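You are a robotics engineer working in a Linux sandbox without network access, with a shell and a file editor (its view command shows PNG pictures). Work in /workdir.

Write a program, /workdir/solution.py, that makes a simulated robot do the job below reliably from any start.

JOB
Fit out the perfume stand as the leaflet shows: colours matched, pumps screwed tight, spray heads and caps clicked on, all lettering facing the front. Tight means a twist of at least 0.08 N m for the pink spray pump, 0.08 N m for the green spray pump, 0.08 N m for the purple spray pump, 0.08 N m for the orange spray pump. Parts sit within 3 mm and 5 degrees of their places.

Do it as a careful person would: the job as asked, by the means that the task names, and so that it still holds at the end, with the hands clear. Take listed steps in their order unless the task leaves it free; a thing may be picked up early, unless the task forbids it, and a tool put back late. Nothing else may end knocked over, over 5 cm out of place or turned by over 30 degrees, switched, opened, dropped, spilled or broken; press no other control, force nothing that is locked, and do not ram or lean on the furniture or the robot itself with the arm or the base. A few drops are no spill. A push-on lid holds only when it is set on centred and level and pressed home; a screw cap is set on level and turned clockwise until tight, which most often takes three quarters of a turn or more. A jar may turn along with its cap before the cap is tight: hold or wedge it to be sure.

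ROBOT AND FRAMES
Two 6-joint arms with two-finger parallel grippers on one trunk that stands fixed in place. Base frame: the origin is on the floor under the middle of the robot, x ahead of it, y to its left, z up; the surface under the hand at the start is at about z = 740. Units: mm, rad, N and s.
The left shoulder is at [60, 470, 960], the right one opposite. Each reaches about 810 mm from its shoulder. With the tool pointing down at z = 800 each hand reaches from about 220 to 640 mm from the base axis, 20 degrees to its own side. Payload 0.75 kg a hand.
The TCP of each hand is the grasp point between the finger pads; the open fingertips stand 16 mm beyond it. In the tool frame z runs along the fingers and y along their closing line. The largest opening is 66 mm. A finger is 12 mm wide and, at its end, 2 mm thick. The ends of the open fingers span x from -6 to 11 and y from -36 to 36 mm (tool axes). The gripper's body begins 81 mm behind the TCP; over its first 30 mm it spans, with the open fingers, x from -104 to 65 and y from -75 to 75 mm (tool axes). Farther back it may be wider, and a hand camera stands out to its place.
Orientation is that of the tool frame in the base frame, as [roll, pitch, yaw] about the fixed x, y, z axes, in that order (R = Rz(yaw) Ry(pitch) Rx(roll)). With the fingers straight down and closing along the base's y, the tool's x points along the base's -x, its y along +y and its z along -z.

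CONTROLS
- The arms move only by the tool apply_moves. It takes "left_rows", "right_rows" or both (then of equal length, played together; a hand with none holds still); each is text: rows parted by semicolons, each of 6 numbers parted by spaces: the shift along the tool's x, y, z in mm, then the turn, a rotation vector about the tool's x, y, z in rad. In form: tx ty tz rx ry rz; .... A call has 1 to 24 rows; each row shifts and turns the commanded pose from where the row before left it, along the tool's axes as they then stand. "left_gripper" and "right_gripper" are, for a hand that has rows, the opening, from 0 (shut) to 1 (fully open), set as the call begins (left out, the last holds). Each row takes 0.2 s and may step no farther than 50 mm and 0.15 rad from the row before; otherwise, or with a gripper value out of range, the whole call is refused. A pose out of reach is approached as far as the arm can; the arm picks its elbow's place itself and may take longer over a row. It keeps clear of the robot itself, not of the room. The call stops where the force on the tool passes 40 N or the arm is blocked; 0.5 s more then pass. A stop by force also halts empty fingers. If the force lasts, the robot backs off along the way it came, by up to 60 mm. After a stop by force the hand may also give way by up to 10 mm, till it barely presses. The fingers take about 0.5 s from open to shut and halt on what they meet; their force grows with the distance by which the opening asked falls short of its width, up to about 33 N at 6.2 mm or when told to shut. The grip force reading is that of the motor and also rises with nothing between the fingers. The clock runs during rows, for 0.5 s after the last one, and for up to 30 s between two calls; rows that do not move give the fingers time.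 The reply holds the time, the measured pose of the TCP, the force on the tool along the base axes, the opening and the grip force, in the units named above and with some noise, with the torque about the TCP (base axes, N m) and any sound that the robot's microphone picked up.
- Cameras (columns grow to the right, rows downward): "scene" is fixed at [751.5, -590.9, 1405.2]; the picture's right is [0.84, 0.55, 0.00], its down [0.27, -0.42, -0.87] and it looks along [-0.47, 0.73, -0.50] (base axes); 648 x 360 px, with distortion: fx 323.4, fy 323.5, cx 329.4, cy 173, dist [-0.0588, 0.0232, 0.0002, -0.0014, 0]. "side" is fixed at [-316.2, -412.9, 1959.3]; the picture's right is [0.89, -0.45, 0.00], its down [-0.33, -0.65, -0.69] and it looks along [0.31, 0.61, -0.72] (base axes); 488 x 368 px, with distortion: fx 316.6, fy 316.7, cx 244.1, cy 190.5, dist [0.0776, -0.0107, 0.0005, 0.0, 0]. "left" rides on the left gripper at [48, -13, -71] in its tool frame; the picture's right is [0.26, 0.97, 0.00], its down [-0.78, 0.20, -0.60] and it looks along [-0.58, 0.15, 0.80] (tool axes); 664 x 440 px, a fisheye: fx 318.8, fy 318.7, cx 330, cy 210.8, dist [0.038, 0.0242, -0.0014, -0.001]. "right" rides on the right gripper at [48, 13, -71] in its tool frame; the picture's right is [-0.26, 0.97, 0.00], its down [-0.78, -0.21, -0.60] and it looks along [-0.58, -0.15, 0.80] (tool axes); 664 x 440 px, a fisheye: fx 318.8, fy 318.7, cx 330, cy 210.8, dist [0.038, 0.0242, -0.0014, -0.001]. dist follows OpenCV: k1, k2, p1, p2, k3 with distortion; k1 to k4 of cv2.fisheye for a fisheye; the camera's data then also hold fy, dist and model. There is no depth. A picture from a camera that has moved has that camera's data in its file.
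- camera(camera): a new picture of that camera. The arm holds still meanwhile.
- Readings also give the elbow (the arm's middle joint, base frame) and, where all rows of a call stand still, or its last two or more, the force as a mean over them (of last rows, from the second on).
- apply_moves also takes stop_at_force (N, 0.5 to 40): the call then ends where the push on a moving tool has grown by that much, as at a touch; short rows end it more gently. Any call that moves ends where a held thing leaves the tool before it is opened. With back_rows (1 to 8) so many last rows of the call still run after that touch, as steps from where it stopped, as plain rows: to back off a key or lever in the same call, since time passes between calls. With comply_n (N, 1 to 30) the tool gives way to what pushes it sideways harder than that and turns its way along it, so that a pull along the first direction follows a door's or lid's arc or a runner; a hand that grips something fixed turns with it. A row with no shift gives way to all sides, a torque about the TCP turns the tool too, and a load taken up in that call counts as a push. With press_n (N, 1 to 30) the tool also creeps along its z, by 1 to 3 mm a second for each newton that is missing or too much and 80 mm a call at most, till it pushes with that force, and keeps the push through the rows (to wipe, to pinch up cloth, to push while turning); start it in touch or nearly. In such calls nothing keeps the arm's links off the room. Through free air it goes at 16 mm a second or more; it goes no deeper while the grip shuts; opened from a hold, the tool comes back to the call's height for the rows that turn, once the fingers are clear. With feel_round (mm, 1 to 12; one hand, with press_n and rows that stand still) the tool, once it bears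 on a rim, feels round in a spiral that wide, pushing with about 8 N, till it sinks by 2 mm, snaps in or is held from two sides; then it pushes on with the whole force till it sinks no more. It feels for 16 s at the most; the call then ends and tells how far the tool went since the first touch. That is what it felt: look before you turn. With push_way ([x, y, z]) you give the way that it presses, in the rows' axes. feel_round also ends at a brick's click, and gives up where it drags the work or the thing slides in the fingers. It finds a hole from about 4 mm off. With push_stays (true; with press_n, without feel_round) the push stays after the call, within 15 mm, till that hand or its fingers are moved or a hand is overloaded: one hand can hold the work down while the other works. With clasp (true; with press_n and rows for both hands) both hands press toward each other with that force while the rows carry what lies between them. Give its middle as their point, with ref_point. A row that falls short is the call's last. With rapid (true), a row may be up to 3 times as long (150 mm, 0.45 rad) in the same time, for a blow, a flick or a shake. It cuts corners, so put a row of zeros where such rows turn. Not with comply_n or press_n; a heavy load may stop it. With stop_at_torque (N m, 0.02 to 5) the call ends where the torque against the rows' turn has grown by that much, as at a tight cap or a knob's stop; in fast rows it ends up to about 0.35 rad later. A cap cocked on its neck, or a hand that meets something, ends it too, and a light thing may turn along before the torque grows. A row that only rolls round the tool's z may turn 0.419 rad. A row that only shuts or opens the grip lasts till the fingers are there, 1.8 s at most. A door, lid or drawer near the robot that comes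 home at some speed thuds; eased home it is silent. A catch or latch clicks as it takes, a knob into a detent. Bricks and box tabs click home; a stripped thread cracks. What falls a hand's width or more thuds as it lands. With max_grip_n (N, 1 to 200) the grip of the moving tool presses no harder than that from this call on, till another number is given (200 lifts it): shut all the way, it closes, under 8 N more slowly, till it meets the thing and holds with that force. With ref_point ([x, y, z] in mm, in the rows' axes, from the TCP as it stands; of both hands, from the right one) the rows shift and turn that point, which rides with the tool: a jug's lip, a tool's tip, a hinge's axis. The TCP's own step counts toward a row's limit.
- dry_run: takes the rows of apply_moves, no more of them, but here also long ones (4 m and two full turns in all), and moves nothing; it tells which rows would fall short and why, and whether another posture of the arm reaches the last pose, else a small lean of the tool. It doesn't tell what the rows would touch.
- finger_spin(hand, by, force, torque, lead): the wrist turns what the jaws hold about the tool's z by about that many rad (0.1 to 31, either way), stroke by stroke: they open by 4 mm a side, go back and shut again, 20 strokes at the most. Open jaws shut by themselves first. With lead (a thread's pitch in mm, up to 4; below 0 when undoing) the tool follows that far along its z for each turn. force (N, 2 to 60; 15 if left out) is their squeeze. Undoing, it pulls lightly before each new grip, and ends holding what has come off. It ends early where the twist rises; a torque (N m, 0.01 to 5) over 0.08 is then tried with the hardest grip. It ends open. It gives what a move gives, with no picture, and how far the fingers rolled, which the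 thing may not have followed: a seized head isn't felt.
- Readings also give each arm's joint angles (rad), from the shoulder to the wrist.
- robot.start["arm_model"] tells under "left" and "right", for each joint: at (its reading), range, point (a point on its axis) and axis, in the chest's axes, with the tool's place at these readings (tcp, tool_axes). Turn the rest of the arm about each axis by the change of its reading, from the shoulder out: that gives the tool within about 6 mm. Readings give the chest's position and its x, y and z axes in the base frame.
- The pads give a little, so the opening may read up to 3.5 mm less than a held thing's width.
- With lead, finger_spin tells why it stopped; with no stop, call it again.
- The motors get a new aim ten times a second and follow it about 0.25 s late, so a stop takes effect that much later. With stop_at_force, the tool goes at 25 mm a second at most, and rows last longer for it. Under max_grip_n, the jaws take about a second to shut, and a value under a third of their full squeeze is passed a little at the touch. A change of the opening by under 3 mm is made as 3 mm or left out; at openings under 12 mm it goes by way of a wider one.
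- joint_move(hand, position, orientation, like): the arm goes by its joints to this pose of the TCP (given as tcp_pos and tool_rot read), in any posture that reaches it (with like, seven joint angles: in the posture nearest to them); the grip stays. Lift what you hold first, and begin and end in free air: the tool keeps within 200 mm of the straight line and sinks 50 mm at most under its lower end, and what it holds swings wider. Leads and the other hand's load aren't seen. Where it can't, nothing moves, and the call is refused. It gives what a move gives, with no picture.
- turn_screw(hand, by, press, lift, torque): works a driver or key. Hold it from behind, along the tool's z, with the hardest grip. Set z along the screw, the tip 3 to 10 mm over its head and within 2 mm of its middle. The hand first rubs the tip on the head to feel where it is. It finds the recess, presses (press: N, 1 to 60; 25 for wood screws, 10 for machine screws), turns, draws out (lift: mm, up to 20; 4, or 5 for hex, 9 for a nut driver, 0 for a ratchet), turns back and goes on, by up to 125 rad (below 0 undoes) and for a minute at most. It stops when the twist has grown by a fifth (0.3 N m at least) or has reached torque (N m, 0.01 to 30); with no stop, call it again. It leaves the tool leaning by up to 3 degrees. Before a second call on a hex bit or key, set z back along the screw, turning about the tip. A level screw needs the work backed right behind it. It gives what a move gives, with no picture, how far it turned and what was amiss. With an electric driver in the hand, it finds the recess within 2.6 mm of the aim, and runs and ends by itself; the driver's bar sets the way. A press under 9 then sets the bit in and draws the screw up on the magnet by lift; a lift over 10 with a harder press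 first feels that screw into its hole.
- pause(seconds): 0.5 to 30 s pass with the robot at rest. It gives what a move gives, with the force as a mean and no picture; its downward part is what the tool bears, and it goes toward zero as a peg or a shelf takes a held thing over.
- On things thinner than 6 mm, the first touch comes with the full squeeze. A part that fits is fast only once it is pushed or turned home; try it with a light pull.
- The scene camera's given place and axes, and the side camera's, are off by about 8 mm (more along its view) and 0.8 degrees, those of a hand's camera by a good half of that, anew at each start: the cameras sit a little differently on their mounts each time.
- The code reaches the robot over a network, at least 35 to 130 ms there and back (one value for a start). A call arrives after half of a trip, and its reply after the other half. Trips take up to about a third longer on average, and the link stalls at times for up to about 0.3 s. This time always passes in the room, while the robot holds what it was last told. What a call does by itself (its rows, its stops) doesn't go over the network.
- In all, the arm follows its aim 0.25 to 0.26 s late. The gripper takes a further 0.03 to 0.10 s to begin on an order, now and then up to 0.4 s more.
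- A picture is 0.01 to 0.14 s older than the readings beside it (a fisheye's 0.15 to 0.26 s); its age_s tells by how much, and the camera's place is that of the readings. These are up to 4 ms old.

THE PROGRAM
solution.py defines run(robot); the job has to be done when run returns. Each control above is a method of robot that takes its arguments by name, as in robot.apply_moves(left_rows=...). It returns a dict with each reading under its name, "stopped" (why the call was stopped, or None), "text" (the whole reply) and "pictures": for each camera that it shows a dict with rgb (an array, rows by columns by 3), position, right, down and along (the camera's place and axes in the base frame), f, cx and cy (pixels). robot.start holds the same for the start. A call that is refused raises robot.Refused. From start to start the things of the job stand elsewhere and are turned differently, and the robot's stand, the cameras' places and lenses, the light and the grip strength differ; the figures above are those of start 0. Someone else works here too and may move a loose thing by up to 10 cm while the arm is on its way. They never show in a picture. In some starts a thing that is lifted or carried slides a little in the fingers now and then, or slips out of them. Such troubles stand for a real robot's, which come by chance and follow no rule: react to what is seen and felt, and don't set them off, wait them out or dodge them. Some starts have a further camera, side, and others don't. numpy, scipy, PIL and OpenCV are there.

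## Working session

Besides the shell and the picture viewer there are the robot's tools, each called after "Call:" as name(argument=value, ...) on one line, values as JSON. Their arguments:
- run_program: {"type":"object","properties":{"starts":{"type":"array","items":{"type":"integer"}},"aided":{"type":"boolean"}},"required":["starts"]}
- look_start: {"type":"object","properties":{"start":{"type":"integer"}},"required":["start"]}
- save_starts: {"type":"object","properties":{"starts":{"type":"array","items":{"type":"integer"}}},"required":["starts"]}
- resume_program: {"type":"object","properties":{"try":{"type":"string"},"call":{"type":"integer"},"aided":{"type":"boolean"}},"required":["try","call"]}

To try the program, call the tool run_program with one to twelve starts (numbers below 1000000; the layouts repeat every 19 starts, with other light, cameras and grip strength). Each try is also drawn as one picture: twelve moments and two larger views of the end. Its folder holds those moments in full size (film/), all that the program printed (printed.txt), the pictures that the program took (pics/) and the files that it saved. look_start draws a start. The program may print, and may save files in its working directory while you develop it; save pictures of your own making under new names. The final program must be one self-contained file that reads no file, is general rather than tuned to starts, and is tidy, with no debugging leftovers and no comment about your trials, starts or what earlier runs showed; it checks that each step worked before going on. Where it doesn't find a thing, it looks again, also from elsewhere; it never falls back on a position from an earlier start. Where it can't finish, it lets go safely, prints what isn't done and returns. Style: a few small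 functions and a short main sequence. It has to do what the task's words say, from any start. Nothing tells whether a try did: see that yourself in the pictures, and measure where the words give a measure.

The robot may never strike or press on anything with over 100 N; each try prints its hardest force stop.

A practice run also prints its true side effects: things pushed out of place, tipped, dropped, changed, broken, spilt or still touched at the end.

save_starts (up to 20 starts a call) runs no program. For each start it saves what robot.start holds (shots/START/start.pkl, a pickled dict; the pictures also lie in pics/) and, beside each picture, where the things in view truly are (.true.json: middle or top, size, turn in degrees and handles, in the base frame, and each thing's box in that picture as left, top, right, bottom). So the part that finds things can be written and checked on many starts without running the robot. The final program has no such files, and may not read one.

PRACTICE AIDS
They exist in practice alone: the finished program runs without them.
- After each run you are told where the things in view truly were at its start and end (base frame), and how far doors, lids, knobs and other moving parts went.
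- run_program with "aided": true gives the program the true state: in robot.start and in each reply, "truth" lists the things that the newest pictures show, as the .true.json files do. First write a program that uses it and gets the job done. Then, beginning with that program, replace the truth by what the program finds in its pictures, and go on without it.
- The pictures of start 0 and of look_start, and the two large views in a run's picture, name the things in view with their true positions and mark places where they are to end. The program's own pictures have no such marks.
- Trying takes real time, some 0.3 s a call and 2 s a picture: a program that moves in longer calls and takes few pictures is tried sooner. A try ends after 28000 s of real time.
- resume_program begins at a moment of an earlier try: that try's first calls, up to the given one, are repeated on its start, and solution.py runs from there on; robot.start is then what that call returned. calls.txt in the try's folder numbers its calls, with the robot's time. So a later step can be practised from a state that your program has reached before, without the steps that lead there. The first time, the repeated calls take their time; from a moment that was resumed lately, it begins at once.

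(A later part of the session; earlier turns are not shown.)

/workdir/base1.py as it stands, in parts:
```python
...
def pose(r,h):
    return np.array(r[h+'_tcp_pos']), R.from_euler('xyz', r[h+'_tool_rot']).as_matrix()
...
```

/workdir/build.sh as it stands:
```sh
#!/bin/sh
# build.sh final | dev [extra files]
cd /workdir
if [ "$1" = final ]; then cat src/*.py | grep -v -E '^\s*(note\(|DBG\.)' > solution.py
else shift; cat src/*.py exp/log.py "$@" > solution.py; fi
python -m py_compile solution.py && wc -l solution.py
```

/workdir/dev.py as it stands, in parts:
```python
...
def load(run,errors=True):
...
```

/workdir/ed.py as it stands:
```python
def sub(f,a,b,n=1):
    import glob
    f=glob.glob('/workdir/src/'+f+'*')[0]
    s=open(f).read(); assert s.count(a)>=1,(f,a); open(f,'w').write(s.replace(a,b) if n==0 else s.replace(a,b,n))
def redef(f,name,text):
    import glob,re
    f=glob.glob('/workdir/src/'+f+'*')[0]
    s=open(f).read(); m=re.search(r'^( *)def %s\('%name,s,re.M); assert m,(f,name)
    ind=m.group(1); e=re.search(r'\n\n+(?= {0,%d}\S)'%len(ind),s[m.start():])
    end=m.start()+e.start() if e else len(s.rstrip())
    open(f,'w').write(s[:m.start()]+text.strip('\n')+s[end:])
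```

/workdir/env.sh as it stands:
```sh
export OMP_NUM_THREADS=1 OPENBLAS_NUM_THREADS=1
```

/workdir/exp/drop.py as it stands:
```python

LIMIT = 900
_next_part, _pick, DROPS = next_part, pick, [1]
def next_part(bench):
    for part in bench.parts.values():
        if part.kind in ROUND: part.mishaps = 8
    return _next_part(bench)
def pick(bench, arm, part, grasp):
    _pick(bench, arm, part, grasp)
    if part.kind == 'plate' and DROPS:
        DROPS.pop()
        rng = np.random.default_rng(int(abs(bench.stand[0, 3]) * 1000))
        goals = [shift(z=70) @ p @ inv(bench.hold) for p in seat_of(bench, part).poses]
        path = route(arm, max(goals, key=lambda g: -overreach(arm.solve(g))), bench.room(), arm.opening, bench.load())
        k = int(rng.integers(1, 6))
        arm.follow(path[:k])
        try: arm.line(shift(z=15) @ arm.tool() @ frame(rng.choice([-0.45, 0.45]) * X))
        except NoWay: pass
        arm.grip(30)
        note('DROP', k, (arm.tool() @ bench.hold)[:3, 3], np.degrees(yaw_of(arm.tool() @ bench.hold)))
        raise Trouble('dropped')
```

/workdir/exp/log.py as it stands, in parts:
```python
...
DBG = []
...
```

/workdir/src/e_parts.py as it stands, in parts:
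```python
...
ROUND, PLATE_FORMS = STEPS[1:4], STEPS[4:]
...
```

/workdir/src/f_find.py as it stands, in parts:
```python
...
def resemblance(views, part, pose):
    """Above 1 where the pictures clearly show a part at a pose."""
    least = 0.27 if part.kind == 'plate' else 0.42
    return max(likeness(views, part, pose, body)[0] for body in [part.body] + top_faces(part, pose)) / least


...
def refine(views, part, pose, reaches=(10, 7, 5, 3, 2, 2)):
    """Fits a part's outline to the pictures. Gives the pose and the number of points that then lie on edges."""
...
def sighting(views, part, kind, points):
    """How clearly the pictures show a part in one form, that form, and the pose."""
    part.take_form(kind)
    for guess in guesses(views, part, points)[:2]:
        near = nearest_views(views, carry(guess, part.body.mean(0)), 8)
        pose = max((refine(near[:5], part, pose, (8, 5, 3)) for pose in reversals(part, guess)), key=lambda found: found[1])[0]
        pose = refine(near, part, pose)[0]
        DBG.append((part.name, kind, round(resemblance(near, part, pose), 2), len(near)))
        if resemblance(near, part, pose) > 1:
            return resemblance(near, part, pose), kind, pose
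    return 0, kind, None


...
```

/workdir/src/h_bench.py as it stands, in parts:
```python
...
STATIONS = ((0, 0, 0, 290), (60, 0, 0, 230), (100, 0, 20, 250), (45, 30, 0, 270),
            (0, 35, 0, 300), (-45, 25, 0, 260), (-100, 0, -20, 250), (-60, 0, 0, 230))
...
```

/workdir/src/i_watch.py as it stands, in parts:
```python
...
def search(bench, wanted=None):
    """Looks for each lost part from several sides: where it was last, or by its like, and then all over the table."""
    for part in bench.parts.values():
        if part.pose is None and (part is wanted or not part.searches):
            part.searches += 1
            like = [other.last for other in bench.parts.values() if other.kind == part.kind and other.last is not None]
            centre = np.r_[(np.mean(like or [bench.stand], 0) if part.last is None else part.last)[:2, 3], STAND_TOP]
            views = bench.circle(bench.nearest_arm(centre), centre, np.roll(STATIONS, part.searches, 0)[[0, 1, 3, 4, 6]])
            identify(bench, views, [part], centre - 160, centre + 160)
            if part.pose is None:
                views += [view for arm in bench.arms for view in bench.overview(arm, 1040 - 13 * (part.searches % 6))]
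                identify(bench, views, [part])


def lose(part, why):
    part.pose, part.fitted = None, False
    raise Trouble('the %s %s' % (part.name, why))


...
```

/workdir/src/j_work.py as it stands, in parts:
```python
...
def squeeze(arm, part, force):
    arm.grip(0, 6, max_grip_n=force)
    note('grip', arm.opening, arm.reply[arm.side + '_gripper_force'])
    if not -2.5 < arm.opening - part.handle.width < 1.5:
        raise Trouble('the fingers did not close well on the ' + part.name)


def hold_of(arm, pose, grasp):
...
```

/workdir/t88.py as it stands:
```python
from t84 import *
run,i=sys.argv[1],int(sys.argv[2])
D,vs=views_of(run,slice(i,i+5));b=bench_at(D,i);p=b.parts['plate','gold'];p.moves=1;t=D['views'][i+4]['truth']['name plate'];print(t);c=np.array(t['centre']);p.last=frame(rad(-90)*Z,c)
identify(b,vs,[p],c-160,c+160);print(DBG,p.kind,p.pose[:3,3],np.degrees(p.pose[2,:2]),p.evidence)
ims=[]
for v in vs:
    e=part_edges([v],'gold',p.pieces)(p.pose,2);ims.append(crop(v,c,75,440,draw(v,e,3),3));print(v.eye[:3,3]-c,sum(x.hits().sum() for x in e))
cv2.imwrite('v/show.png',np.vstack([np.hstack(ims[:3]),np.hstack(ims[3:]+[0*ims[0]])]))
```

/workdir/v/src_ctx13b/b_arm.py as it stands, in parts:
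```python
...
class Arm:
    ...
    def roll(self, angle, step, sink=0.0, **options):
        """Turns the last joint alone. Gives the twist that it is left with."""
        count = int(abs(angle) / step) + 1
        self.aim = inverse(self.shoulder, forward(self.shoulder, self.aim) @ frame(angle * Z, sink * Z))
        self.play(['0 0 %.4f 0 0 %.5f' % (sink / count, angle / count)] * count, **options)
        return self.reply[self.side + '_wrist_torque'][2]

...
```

```bash
cd /workdir && . ./env.sh && for n in 191 194 203; do echo == $n; awk '/DROP/{n++} n>=1' runs/029_start$n/trace.txt | grep -v -E "lead|stand |wagged|twists|plan" | cut -c1-160 | head -$([ $n = 191 ] && echo 30 || echo 36); done
```

```text
== 191
c186 t311 v57 DROP 3 [308.93 333.29 802.95] -94.92
c186 t311 v57 TROUBLE dropped 
c200 t338 v62 identify gold plate ([382.77 322.16 739.93] [ 0. -0.  1.]) [ 0.08 -0.25]
c202 t343 v63 inspect gold plate True [-0.25 -0.45]
c205 t350 v64 inspect gold plate True [-0.45 -0.69]
c205 t350 v64 TRANSFER gold plate left lean [ 0.05 11.  ] True [389.59 145.96 752.7 ]
c210 t360 v66 locate gold plate [-0.05 -0.46  0.29] [ 0.02 -0.    0.07] 1.36
c213 t365 v66 glide [ -5.44   6.04 -11.33] [ 0.99 -0.7   0.44]
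c214 t366 v66 glide [-2.08  1.36 -8.3 ] [ 0.36  0.64 -0.52]
c215 t368 v66 grip 0.00 26.20
c215 t368 v66 TROUBLE the fingers did not close well on the gold plate 
c218 t373 v66 TRANSFER gold plate left lean [ 0.07 11.  ] True [389.59 145.96 752.7 ]
c222 t376 v68 locate gold plate [0.06 0.39 0.01] [ 0.02 -0.    0.07] 1.47
c225 t381 v68 glide [ -0.07   1.41 -10.38] [-0.37 -0.52 -1.07]
c226 t382 v68 glide [-0.69  1.11 -6.84] [ 1.01 -0.89  1.42]
c227 t383 v68 glide [-1.13  0.95 -1.85] [-0.49  0.4  -0.72]
c228 t385 v68 grip 0.00 22.50
c228 t385 v68 TROUBLE the fingers did not close well on the gold plate 
c231 t389 v68 TRANSFER gold plate left lean [ 5.09 16.  ] True [392.32 154.04 752.7 ]
c235 t393 v70 locate gold plate [ 0.75  0.5  -3.01] [0.01 0.01 0.09] 1.26
c238 t397 v70 glide [ -5.59   1.75 -12.07] [ 1.21 -0.84  0.61]
c239 t398 v70 glide [-2.    2.51 -8.47] [ 0.34 -0.03  0.76]
c240 t400 v70 grip 0.00 26.00
c240 t400 v70 TROUBLE the fingers did not close well on the gold plate 
c243 t404 v70 TRANSFER gold plate left lean [ 4.91 16.  ] True [389.59 145.96 752.7 ]
c247 t408 v72 locate gold plate [-0.48  0.11  1.98] [ 0.02 -0.   -0.08] 1.47
c250 t412 v72 glide [ -6.2    5.7  -11.67] [-0.59 -0.1  -0.8 ]
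c251 t413 v72 glide [-0.53  0.6  -7.12] [ 0.18 -0.12  0.76]
c252 t415 v72 grip 0.00 24.90
c252 t415 v72 TROUBLE the fingers did not close well on the gold plate 
== 194
c308 t506 v88 DROP 5 [286.43 112.17 809.79] -90.72
c308 t506 v88 TROUBLE dropped 
c322 t532 v93 identify gold plate ([297.69  86.53 743.71] [-0.03 -0.02  1.  ]) [ 0.13 -0.13]
c324 t539 v94 inspect gold plate True [ 0.13 -0.13]
c326 t542 v95 inspect gold plate True [ 0.13 -0.13]
c326 t542 v95 STANDUP left [297.69  86.53 743.71] -149.30 [-2.02 -0.  ] [ 0.13 -0.13]
c330 t547 v97 locate gold plate [-0.16 -0.18 -1.79] [ 0.31 -0.52  0.03] 1.18
c333 t551 v97 glide [ -1.56   7.42 -12.43] [-0.96  0.01 -0.13]
c334 t552 v97 glide [ 0.26  0.89 -7.83] [0.36 0.58 0.54]
c335 t553 v97 push 3 0.00 (-4.20 5.80 10.20) 0
c336 t556 v97 grip 21.00 23.30
c342 t574 v97 meet [-0.45  1.53  2.71] [ 0.06  0.33 -0.19]
c344 t576 v98 taken 2.20 21.00 (-7.00 -7.70 0.80)
c352 t594 v99 glide [  2.15  -3.53 -10.24] [ 0.37 -0.47 -0.1 ]
c353 t596 v99 glide [-2.77  0.1  -7.88] [0.76 0.33 2.  ]
c354 t596 v99 glide [-0.85 -0.44 -2.48] [0.78 0.72 2.46]
c355 t598 v99 push 5 4.24 (0.10 -3.20 18.60) 0
c361 t608 v100 inspect gold plate True [0.48 0.  ]
c364 t616 v101 inspect gold plate True [ 0.48 -0.37]
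c364 t616 v101 TRANSFER gold plate right lean [ 1.17 11.  ] True [292.27 -71.29 754.28]
c368 t622 v103 locate gold plate [-0.35 -0.2  -1.12] [-0.01  0.03  0.16] 2.08
c371 t627 v103 glide [ 1.22 -2.7  -9.8 ] [0.92 0.69 0.18]
c372 t628 v103 glide [-2.97 -1.03 -8.12] [-0.2  -0.05  0.08]
c373 t630 v103 grip 2.00 33.00
c383 t644 v106 glide [ -6.29  -5.34 -13.29] [-0.29  0.32  0.31]
c384 t646 v106 glide [-0.61 -1.12 -8.33] [ 0.08 -0.15 -0.01]
c389 t654 v106 glide [-1.5  -6.58  2.89] [-0.33  3.93  1.92]
c390 t655 v106 glide [ -1.85  -7.01 -22.42] [-0.35  3.69  2.93]
c391 t656 v106 push 3 1.43 (5.50 18.70 6.90) 0
c396 t666 v107 plate 1 [0. 0. 0. 0. 1. 0. 0. 0. 0.] (9.53 2.55 2.54)
c397 t670 v107 END cpu 59.34 (pink pump green pump purple pump orange pump pink head green head purple head orange head pink cap green cap purple cap orange cap
== 203
c265 t418 v72 DROP 1 [370.87 327.58 794.59] -87.46
c265 t418 v72 TROUBLE dropped 
c279 t443 v77 identify gold plate ([348.11 325.42 756.7 ] [ 0. -0.  1.]) [ 0.23 -0.23]
c282 t451 v78 inspect gold plate True [ 0.23 -0.23]
c284 t453 v79 inspect gold plate True [ 0.23 -0.23]
c284 t453 v79 STANDUP left [348.11 325.42 756.7 ] -110.06 [-0. -0.] [ 0.23 -0.23]
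c289 t462 v81 locate gold plate [ 0.3  -0.47 -0.81] [ 0.13 -0.04  0.24] 2.05
c292 t465 v81 glide [ -5.05   4.87 -10.76] [ 0.83 -1.46  0.6 ]
c293 t467 v81 glide [-1.82  2.12 -8.51] [ 0.23 -0.03  0.01]
c294 t468 v81 push 3 1.99 (1.60 -2.70 23.80) 0
c295 t470 v81 grip 21.30 23.20
c300 t483 v81 meet [-0.02  1.   -0.27] [-0.08 -0.42 -0.2 ]
c302 t485 v82 taken 2.10 21.30 (-5.40 -6.80 0.90)
c309 t496 v83 glide [ -0.04  -7.17 -12.42] [ 0.72  1.18 -0.34]
c310 t497 v83 glide [-2.19 -1.67 -7.6 ] [0.74 1.37 1.06]
c311 t499 v83 push 5 -3.33 (4.20 5.90 9.70) 0
c316 t507 v84 inspect gold plate True [ 0.   -0.44]
c318 t512 v85 inspect gold plate True [-0.44 -0.47]
c318 t512 v85 TRANSFER gold plate left lean [ 0.59 11.  ] True [381.37  88.21 753.22]
c323 t525 v87 locate gold plate [ 0.61  0.42 -0.12] [-0.02 -0.02  1.74] 1.20
c326 t528 v87 glide [ 0.24 -1.83 -8.2 ] [ 0.53 -1.4  -0.54]
c327 t529 v87 glide [ 0.45  4.45 -3.8 ] [ 0.37 -1.75  2.46]
c328 t530 v87 glide [-0.08  1.12 -0.77] [-0.64  0.26 -0.34]
c329 t532 v87 grip 2.10 30.50
c338 t545 v90 glide [ -7.53   1.61 -10.9 ] [ 2.17  1.22 -1.63]
c339 t546 v90 glide [-3.78 -0.24 -7.68] [-0.3  -1.23  1.78]
c340 t546 v90 glide [ 1.46  2.46 -2.3 ] [-0.43 -1.03 -0.93]
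c345 t554 v90 glide [-0.84  5.3   1.84] [-0.56 -3.35  1.72]
c346 t556 v90 glide [ -2.04   5.58 -21.49] [-0.87 -3.3   2.25]
c347 t557 v90 push 3 -0.33 (5.80 -13.80 6.80) 0
c352 t565 v91 plate 1 [0. 0. 0. 0. 1. 0. 0. 0. 0.] (11.65 2.69 3.77)
c353 t569 v91 END cpu 55.45 (pink pump green pump purple pump orange pump pink head green head purple head orange head pink cap green cap purple cap orange cap)
```

```bash
cd /workdir && . ./env.sh && timeout 100 python - <<'E'
import pickle
for n in (194,203):
    D=pickle.load(open(f'runs/029_start{n}/dev.pkl','rb'))
    print([(v['truth']['name plate']['yaw'],v['truth']['name plate'].get('tilt')) for v in D['views'][-16::3]])
E
timeout 200 python t88.py 029_start191 57
```

```text
[(-149.0, 79), (-149.0, 79), (0.0, 39), (90.0, 0), (-90.0, 12), (-90.0, 0)]
[(-109.0, 90), (-109.0, 90), (0.0, 45), (34.0, 0), (-92.0, 10), (-92.0, 0)]
{'name': 'name plate', 'centre': [389.0, 323.0, 749.0], 'size': [120.0, 3.0, 22.0], 'yaw': -93.0, 'tilt': 90, 'foot_top_z': [748.0, 751.0]}
[('gold plate', 'slab', np.float64(1.38), 5), ('gold plate', 'plate', np.float64(1.28), 5)] slab [391.87 322.04 748.85] [-0.32 -0.01] [ 0.25 -0.25]
[-97.74  68.97 254.78] 97
[-155.84   30.7   314.36] 73
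[ -2.89 -84.15 255.75] 84
[-261.8   -61.71  221.08] 44
[-145.35  168.55  228.81] 56
```

View /workdir/v/show.png

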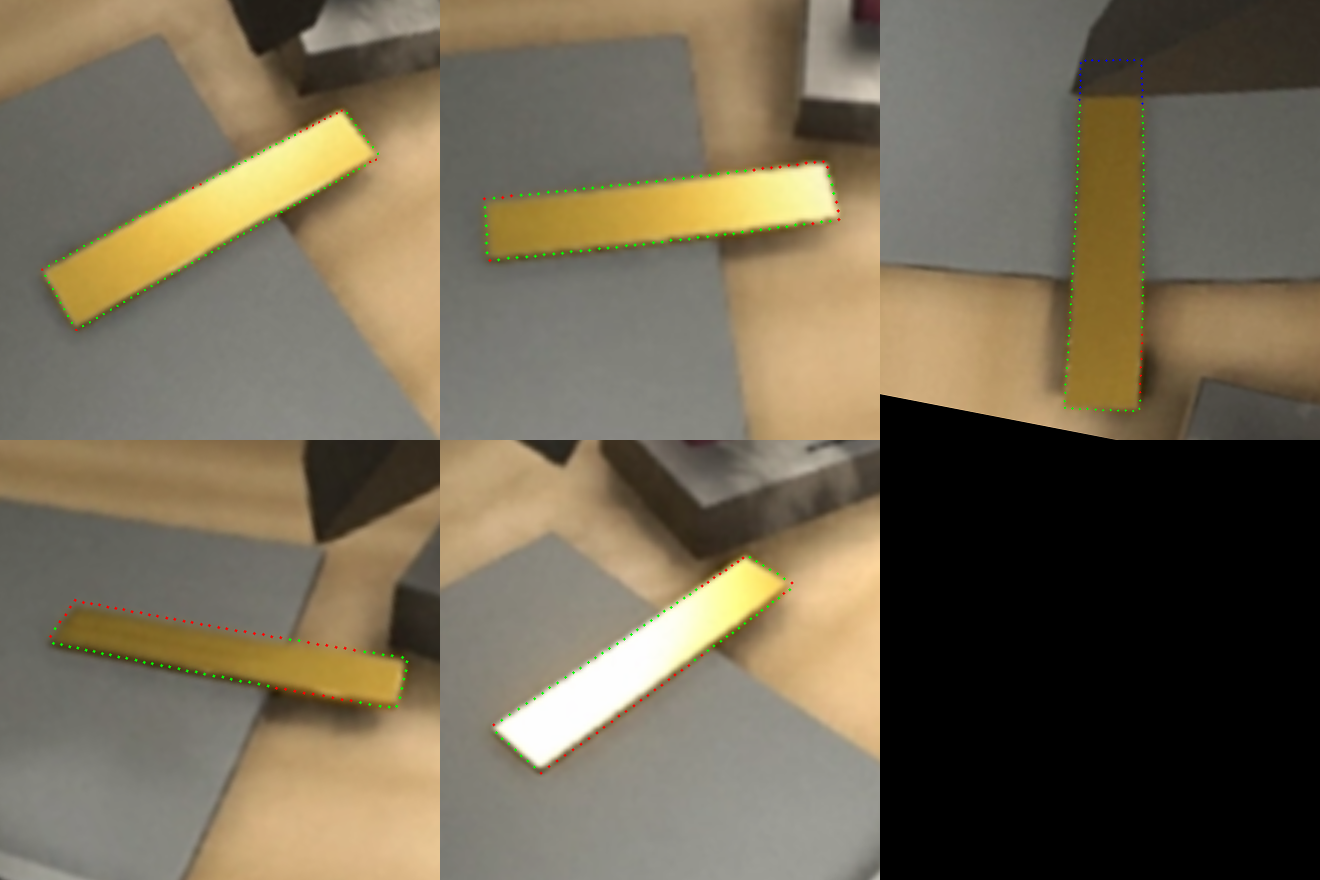

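```bash
cd /workdir && . ./env.sh && grep -A8 "did not close well" runs/02[23457]_*/trace.txt | grep -E "TROUBLE|locate|grip" | cut -c6-150 | head -40
```

```text
022_start96/trace.txt:c269 t442 v69 TROUBLE the fingers did not close well on the green pump 
022_start96/trace.txt-c276 t449 v71 locate green pump [0.09 0.09 0.36] [-0.01  0.   -1.62] 1.58
022_start96/trace.txt-c281 t457 v71 grip 22.10 23.10
022_start96/trace.txt:c281 t457 v71 TROUBLE the fingers did not close well on the green pump 
022_start96/trace.txt-c288 t464 v73 locate purple pump [ 0.09 -0.86  0.09] [ 0.01 -0.01  0.13] 1.58
022_start96/trace.txt-c293 t471 v73 grip 18.40 22.50
022_start97/trace.txt:c806 t1323 v169 TROUBLE the fingers did not close well on the purple cap 
022_start97/trace.txt-c814 t1337 v171 locate purple cap [-3.3   0.01  0.5 ] [ 0.15 -0.1  -0.54] 2.00
022_start97/trace.txt-c819 t1345 v171 grip 24.00 19.10
023_start123/trace.txt:c543 t898 v117 TROUBLE the fingers did not close well on the purple pump 
023_start123/trace.txt-c552 t915 v119 locate orange pump [-0.1  -0.31 -0.73] [-0.01 -0.02  0.17] 0.91
023_start123/trace.txt-c557 t922 v119 grip 18.90 22.90
023_start126/trace.txt:c508 t808 v106 TROUBLE the fingers did not close well on the green head 
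023_start126/trace.txt-c515 t817 v108 locate green head [0.52 1.02 0.03] [0.   0.   0.02] 0.00
023_start126/trace.txt-c515 t817 v108 TROUBLE the green head is not where it was 
023_start126/trace.txt-c533 t850 v115 locate purple head [ 3.56 -1.88 -0.01] [-0.    0.   -0.01] 0.03
025_start173/trace.txt:c399 t645 v100 TROUBLE the fingers did not close well on the green pump 
025_start173/trace.txt-c406 t653 v102 locate green pump [-0.79 -1.42 -0.39] [-0.   -0.01 -0.63] 1.81
025_start173/trace.txt-c411 t661 v102 grip 18.60 21.80
027_start208/trace.txt:c587 t922 v119 TROUBLE the fingers did not close well on the orange head 
027_start208/trace.txt-c594 t930 v121 locate orange head [0. 0. 0.] [0. 0. 0.] 0.00
027_start208/trace.txt-c594 t930 v121 TROUBLE the orange head is not where it was 
027_start208/trace.txt-c612 t962 v128 locate orange head [-0.57 -0.4  -0.86] [0.01 0.   0.17] 1.67
```

```bash
cd /workdir && . ./env.sh && cat > e5.py <<'E'
from ed import *
sub('f_','''    """How clearly the pictures show a part in one form, that form, and the pose."""''','''    """Looks for a part in one form. Gives the number of its outline's points that lie on edges, the form and the pose."""''')
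sub('f_',"""        pose = refine(near, part, pose)[0]
        DBG.append((part.name, kind, round(resemblance(near, part, pose), 2), len(near)))
        if resemblance(near, part, pose) > 1:
            return resemblance(near, part, pose), kind, pose
    return 0, kind, None""","""        pose, hits = refine(near, part, pose)
        DBG.append((part.name, kind, round(resemblance(near, part, pose), 2), hits, len(near)))
        if resemblance(near, part, pose) > 1:
            return hits, kind, pose
    return -1, kind, None""")
sub('i_',"np.roll(STATIONS, part.searches, 0)","np.roll(STATIONS, part.searches + part.mishaps // 2, 0)")
sub('j_',"""    if not -2.5 < arm.opening - part.handle.width < 1.5:
""","""    if not -2.5 < arm.opening - part.handle.width < 1.5:
        if part.kind in PLATE_FORMS:
            lose(part, 'does not lie as it seemed to')
""")
E
python e5.py; ./build.sh dev exp/drop.py
```

```text
2028 solution.py
```

Call:
run_program(starts=[191,192,196,199,201,208], aided=true)

```text
start 191: the program ran to its end; ended at 470 s after 267 calls; force stops 0; side effects: none; picture: runs/030_start191/film.png
truly, at the start (base frame, mm): tester stand middle [416.0, 142.0, 755.0], turned -108.0 degrees; pink perfume bottle middle [561.0, 455.0, 775.0], turned 112.0 degrees; green perfume bottle middle [415.0, 447.0, 783.0], turned -123.0 degrees; purple perfume bottle middle [453.0, 357.0, 783.0], turned -132.0 degrees; orange perfume bottle middle [346.0, 313.0, 783.0], turned -26.0 degrees; name plate middle [277.0, 388.0, 760.0], turned -95.0 degrees; pink spray pump middle [440.0, -88.0, 791.0], turned -90.0 degrees; pink spray head middle [300.0, -178.0, 755.0], turned -90.0 degrees; pink perfume cap middle [365.0, -133.0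, 767.0], turned -90.0 degrees; green spray pump middle [440.0, -178.0, 791.0], turned -90.0 degrees; green spray head middle [300.0, -43.0, 755.0], turned -90.0 degrees; green perfume cap middle [365.0, -88.0, 767.0], turned -90.0 degrees; purple spray pump middle [440.0, -43.0, 791.0], turned -90.0 degrees; purple spray head middle [300.0, -132.0, 755.0], turned -90.0 degrees; purple perfume cap middle [365.0, -178.0, 767.0], turned -90.0 degrees; orange spray pump middle [440.0, -133.0, 791.0], turned -90.0 degrees
truly, at the end (base frame, mm): tester stand middle [416.0, 142.0, 755.0], turned -108.0 degrees; pink perfume bottle middle [453.0, 220.0, 785.0], turned -108.0 degrees; green perfume bottle middle [435.0, 165.0, 785.0], turned -108.0 degrees; purple perfume bottle middle [418.0, 111.0, 785.0], turned -109.0 degrees; orange perfume bottle middle [399.0, 57.0, 785.0], turned -109.0 degrees; name plate middle [388.0, 150.0, 772.0], turned -108.0 degrees; pink spray pump middle [440.0, -88.0, 791.0], turned -90.0 degrees; pink spray head middle [300.0, -178.0, 755.0], turned -90.0 degrees; pink perfume cap middle [365.0, -133.0, 767.0], turned -90.0 degrees; green spray pump middle [440.0, -178.0, 791.0], turned -90.0 degrees; green spray head middle [300.0, -43.0, 755.0], turned -90.0 degrees; green perfume cap middle [365.0, -88.0, 767.0], turned -90.0 degrees; purple spray pump middle [440.0, -43.0, 791.0], turned -90.0 degrees; purple spray head middle [300.0, -132.0, 755.0], turned -90.0 degrees; purple perfume cap middle [365.0, -178.0, 767.0], turned -90.0 degrees; orange spray pump middle [440.0, -133.0, 791.0], turned -90.0 degrees
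dropped
Not done: pink pump, green pump, purple pump, orange pump, pink head, green head, purple head, orange head, pink cap, green cap, purple cap, orange cap

start 192: the program ran to its end; ended at 761 s after 442 calls; force stops 0; side effects: none; picture: runs/030_start192/film.png
truly, at the start (base frame, mm): tester stand middle [498.0, 52.0, 755.0], turned 85.0 degrees; pink perfume bottle middle [642.0, 319.0, 775.0], turned -39.0 degrees; green perfume bottle middle [379.0, 408.0, 756.0], turned 121.0 degrees; purple perfume bottle middle [544.0, 229.0, 783.0], turned -68.0 degrees; orange perfume bottle middle [447.0, 218.0, 783.0], turned -4.0 degrees; name plate middle [362.0, 268.0, 760.0], turned -89.0 degrees; pink spray pump middle [540.0, -187.0, 791.0], turned -90.0 degrees; pink spray head middle [400.0, -278.0, 755.0], turned -90.0 degrees; pink perfume cap middle [465.0, -233.0, 767.0], turned -90.0 degrees; green spray pump middle [540.0, -278.0, 791.0], turned -90.0 degrees; green spray head middle [400.0, -143.0, 755.0], turned -90.0 degrees; green perfume cap middle [465.0, -188.0, 767.0], turned -90.0 degrees; purple spray pump middle [540.0, -143.0, 791.0], turned -90.0 degrees; purple spray head middle [400.0, -233.0, 755.0], turned -90.0 degrees; purple perfume cap middle [481.0, -294.0, 761.0], turned 149.0 degrees; orange spray pump middle [540.0, -233.0, 791.0], turned -90.0 degrees
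truly, at the end (base frame, mm): tester stand middle [498.0, 52.0, 755.0], turned 85.0 degrees; pink perfume bottle middle [479.0, -32.0, 785.0], turned 86.0 degrees; green perfume bottle middle [485.0, 25.0, 785.0], turned 85.0 degrees; purple perfume bottle middle [489.0, 82.0, 785.0], turned 87.0 degrees; orange perfume bottle middle [494.0, 139.0, 785.0], turned 85.0 degrees; name plate middle [527.0, 49.0, 772.0], turned -95.0 degrees; pink spray pump middle [540.0, -187.0, 791.0], turned -90.0 degrees; pink spray head middle [400.0, -278.0, 755.0], turned -90.0 degrees; pink perfume cap middle [465.0, -233.0, 767.0], turned -90.0 degrees; green spray pump middle [540.0, -278.0, 791.0], turned -90.0 degrees; green spray head middle [400.0, -143.0, 755.0], turned -90.0 degrees; green perfume cap middle [465.0, -188.0, 767.0], turned -90.0 degrees; purple spray pump middle [540.0, -143.0, 791.0], turned -90.0 degrees; purple spray head middle [400.0, -233.0, 755.0], turned -90.0 degrees; purple perfume cap middle [481.0, -294.0, 761.0], turned 149.0 degrees; orange spray pump middle [540.0, -233.0, 791.0], turned -90.0 degrees
dropped
things are not as they seemed
the right arm was stopped in row 7 (right hand): the held thing left the tool; the commanded pose is now the measured one
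the left hand finds no free way
Not done: pink pump, green pump, purple pump, orange pump, pink head, green head, purple head, orange head, pink cap, green cap, purple cap, orange cap

start 196: the program ran to its end; ended at 640 s after 360 calls; force stops 0; side effects: none; picture: runs/030_start196/film.png
truly, at the start (base frame, mm): tester stand middle [353.0, -57.0, 755.0], turned -86.0 degrees; pink perfume bottle middle [504.0, 207.0, 775.0], turned 107.0 degrees; green perfume bottle middle [297.0, 248.0, 783.0], turned 85.0 degrees; purple perfume bottle middle [484.0, 93.0, 756.0], turned 29.0 degrees; orange perfume bottle middle [335.0, 158.0, 783.0], turned -88.0 degrees; name plate middle [260.0, 181.0, 760.0], turned -81.0 degrees; pink spray pump middle [429.0, -287.0, 791.0], turned -93.0 degrees; pink spray head middle [284.0, -368.0, 755.0], turned -93.0 degrees; pink perfume cap middle [351.0, -327.0, 767.0], turned -93.0 degrees; green spray pump middle [423.0, -376.0, 791.0], turned -93.0 degrees; green spray head middle [291.0, -234.0, 755.0], turned -93.0 degrees; green perfume cap middle [354.0, -282.0, 767.0], turned -93.0 degrees; purple spray pump middle [431.0, -242.0, 791.0], turned -93.0 degrees; purple spray head middle [286.0, -324.0, 755.0], turned -93.0 degrees; purple perfume cap middle [331.0, -386.0, 761.0], turned -176.0 degrees; orange spray pump middle [426.0, -332.0, 791.0], turned -93.0 degrees
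truly, at the end (base frame, mm): tester stand middle [353.0, -57.0, 755.0], turned -86.0 degrees; pink perfume bottle middle [358.0, 29.0, 785.0], turned -85.0 degrees; green perfume bottle middle [361.0, -27.0, 785.0], turned -86.0 degrees; purple perfume bottle middle [365.0, -85.0, 785.0], turned -86.0 degrees; orange perfume bottle middle [370.0, -141.0, 785.0], turned -86.0 degrees; name plate middle [324.0, -58.0, 772.0], turned -86.0 degrees; pink spray pump middle [429.0, -287.0, 791.0], turned -93.0 degrees; pink spray head middle [284.0, -368.0, 755.0], turned -93.0 degrees; pink perfume cap middle [351.0, -327.0, 767.0], turned -93.0 degrees; green spray pump middle [423.0, -376.0, 791.0], turned -93.0 degrees; green spray head middle [291.0, -234.0, 755.0], turned -93.0 degrees; green perfume cap middle [354.0, -282.0, 767.0], turned -93.0 degrees; purple spray pump middle [431.0, -242.0, 791.0], turned -93.0 degrees; purple spray head middle [286.0, -324.0, 755.0], turned -93.0 degrees; purple perfume cap middle [331.0, -386.0, 761.0], turned -176.0 degrees; orange spray pump middle [426.0, -332.0, 791.0], turned -93.0 degrees
dropped
the right arm was stopped in row 4 (right hand): the held thing left the tool; the commanded pose is now the measured one
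Not done: pink pump, green pump, purple pump, orange pump, pink head, green head, purple head, orange head, pink cap, green cap, purple cap, orange cap

start 199: the program ran to its end; ended at 511 s after 312 calls; force stops 0; side effects: none; picture: runs/030_start199/film.png
truly, at the start (base frame, mm): tester stand middle [475.0, 56.0, 755.0], turned -98.0 degrees; pink perfume bottle middle [639.0, 304.0, 775.0], turned 159.0 degrees; green perfume bottle middle [422.0, 346.0, 783.0], turned 11.0 degrees; purple perfume bottle middle [602.0, 219.0, 756.0], turned 49.0 degrees; orange perfume bottle middle [429.0, 279.0, 783.0], turned -107.0 degrees; name plate middle [366.0, 326.0, 760.0], turned -100.0 degrees; pink spray pump middle [483.0, -172.0, 761.0], turned -142.0 degrees; pink spray head middle [394.0, -261.0, 755.0], turned -160.0 degrees; pink perfume cap middle [444.0, -214.0, 767.0], turned -92.0 degrees; green spray pump middle [518.0, -261.0, 791.0], turned -92.0 degrees; green spray head middle [382.0, -122.0, 755.0], turned -92.0 degrees; green perfume cap middle [446.0, -169.0, 767.0], turned -92.0 degrees; purple spray pump middle [522.0, -126.0, 791.0], turned -92.0 degrees; purple spray head middle [379.0, -212.0, 755.0], turned -92.0 degrees; purple perfume cap middle [443.0, -259.0, 767.0], turned -92.0 degrees; orange spray pump middle [519.0, -216.0, 791.0], turned -92.0 degrees
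truly, at the end (base frame, mm): tester stand middle [475.0, 56.0, 755.0], turned -98.0 degrees; pink perfume bottle middle [499.0, 139.0, 785.0], turned -98.0 degrees; green perfume bottle middle [490.0, 82.0, 785.0], turned -98.0 degrees; purple perfume bottle middle [482.0, 26.0, 785.0], turned -98.0 degrees; orange perfume bottle middle [474.0, -31.0, 785.0], turned -98.0 degrees; name plate middle [446.0, 59.0, 772.0], turned -98.0 degrees; pink spray pump middle [483.0, -172.0, 761.0], turned -142.0 degrees; pink spray head middle [394.0, -261.0, 755.0], turned -160.0 degrees; pink perfume cap middle [444.0, -214.0, 767.0], turned -92.0 degrees; green spray pump middle [518.0, -261.0, 791.0], turned -92.0 degrees; green spray head middle [382.0, -122.0, 755.0], turned -92.0 degrees; green perfume cap middle [446.0, -169.0, 767.0], turned -92.0 degrees; purple spray pump middle [522.0, -126.0, 791.0], turned -92.0 degrees; purple spray head middle [379.0, -212.0, 755.0], turned -92.0 degrees; purple perfume cap middle [443.0, -259.0, 767.0], turned -92.0 degrees; orange spray pump middle [519.0, -216.0, 791.0], turned -92.0 degrees
dropped
Not done: pink pump, green pump, purple pump, orange pump, pink head, green head, purple head, orange head, pink cap, green cap, purple cap, orange cap

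start 201: the program ran to its end; ended at 555 s after 325 calls; force stops 0; side effects: none; picture: runs/030_start201/film.png
truly, at the start (base frame, mm): tester stand middle [452.0, 92.0, 755.0], turned 102.0 degrees; pink perfume bottle middle [643.0, 391.0, 775.0], turned 45.0 degrees; green perfume bottle middle [376.0, 419.0, 783.0], turned -176.0 degrees; purple perfume bottle middle [491.0, 254.0, 756.0], turned -153.0 degrees; orange perfume bottle middle [383.0, 301.0, 783.0], turned -142.0 degrees; name plate middle [313.0, 327.0, 760.0], turned -74.0 degrees; pink spray pump middle [474.0, -141.0, 791.0], turned -91.0 degrees; pink spray head middle [333.0, -229.0, 755.0], turned -91.0 degrees; pink perfume cap middle [398.0, -185.0, 767.0], turned -91.0 degrees; green spray pump middle [473.0, -231.0, 791.0], turned -91.0 degrees; green spray head middle [335.0, -94.0, 755.0], turned -91.0 degrees; green perfume cap middle [399.0, -140.0, 767.0], turned -91.0 degrees; purple spray pump middle [447.0, -92.0, 763.0], turned -113.0 degrees; purple spray head middle [333.0, -184.0, 755.0], turned -91.0 degrees; purple perfume cap middle [398.0, -230.0, 767.0], turned -91.0 degrees; orange spray pump middle [473.0, -186.0, 791.0], turned -91.0 degrees
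truly, at the end (base frame, mm): tester stand middle [452.0, 92.0, 755.0], turned 102.0 degrees; pink perfume bottle middle [460.0, 7.0, 785.0], turned 103.0 degrees; green perfume bottle middle [447.0, 62.0, 785.0], turned 103.0 degrees; purple perfume bottle middle [435.0, 118.0, 785.0], turned 103.0 degrees; orange perfume bottle middle [424.0, 173.0, 785.0], turned 102.0 degrees; name plate middle [480.0, 99.0, 772.0], turned 102.0 degrees; pink spray pump middle [474.0, -141.0, 791.0], turned -91.0 degrees; pink spray head middle [333.0, -229.0, 755.0], turned -91.0 degrees; pink perfume cap middle [398.0, -185.0, 767.0], turned -91.0 degrees; green spray pump middle [473.0, -231.0, 791.0], turned -91.0 degrees; green spray head middle [335.0, -94.0, 755.0], turned -91.0 degrees; green perfume cap middle [399.0, -140.0, 767.0], turned -91.0 degrees; purple spray pump middle [447.0, -92.0, 763.0], turned -113.0 degrees; purple spray head middle [333.0, -184.0, 755.0], turned -91.0 degrees; purple perfume cap middle [398.0, -230.0, 767.0], turned -91.0 degrees; orange spray pump middle [473.0, -186.0, 791.0], turned -91.0 degrees
dropped
Not done: pink pump, green pump, purple pump, orange pump, pink head, green head, purple head, orange head, pink cap, green cap, purple cap, orange cap

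start 208: the program ran to its end; ended at 707 s after 421 calls; force stops 0; side effects: none; picture: runs/030_start208/film.png
truly, at the start (base frame, mm): tester stand middle [344.0, -81.0, 755.0], turned 159.0 degrees; pink perfume bottle middle [472.0, 82.0, 775.0], turned 165.0 degrees; green perfume bottle middle [327.0, 84.0, 756.0], turned 82.0 degrees; purple perfume bottle middle [510.0, 283.0, 756.0], turned -69.0 degrees; orange perfume bottle middle [336.0, 240.0, 783.0], turned 128.0 degrees; name plate middle [263.0, 215.0, 760.0], turned -95.0 degrees; pink spray pump middle [432.0, -278.0, 791.0], turned -89.0 degrees; pink spray head middle [294.0, -371.0, 755.0], turned -89.0 degrees; pink perfume cap middle [358.0, -325.0, 767.0], turned -89.0 degrees; green spray pump middle [434.0, -368.0, 791.0], turned -89.0 degrees; green spray head middle [283.0, -228.0, 755.0], turned -137.0 degrees; green perfume cap middle [357.0, -280.0, 767.0], turned -89.0 degrees; purple spray pump middle [432.0, -233.0, 791.0], turned -89.0 degrees; purple spray head middle [293.0, -326.0, 755.0], turned -89.0 degrees; purple perfume cap middle [359.0, -370.0, 767.0], turned -89.0 degrees; orange spray pump middle [433.0, -323.0, 791.0], turned -89.0 degrees
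truly, at the end (base frame, mm): tester stand middle [344.0, -81.0, 755.0], turned 159.0 degrees; pink perfume bottle middle [420.0, -122.0, 785.0], turned 158.0 degrees; green perfume bottle middle [367.0, -101.0, 785.0], turned 159.0 degrees; purple perfume bottle middle [314.0, -80.0, 785.0], turned 159.0 degrees; orange perfume bottle middle [261.0, -60.0, 785.0], turned 159.0 degrees; name plate middle [355.0, -54.0, 772.0], turned 159.0 degrees; pink spray pump middle [432.0, -278.0, 791.0], turned -89.0 degrees; pink spray head middle [294.0, -371.0, 755.0], turned -89.0 degrees; pink perfume cap middle [358.0, -325.0, 767.0], turned -89.0 degrees; green spray pump middle [434.0, -368.0, 791.0], turned -89.0 degrees; green spray head middle [283.0, -228.0, 755.0], turned -137.0 degrees; green perfume cap middle [357.0, -280.0, 767.0], turned -89.0 degrees; purple spray pump middle [432.0, -233.0, 791.0], turned -89.0 degrees; purple spray head middle [293.0, -326.0, 755.0], turned -89.0 degrees; purple perfume cap middle [359.0, -370.0, 767.0], turned -89.0 degrees; orange spray pump middle [433.0, -323.0, 791.0], turned -89.0 degrees
dropped
the gold plate is not where it was
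Not done: pink pump, green pump, purple pump, orange pump, pink head, green head, purple head, orange head, pink cap, green cap, purple cap, orange cap
```

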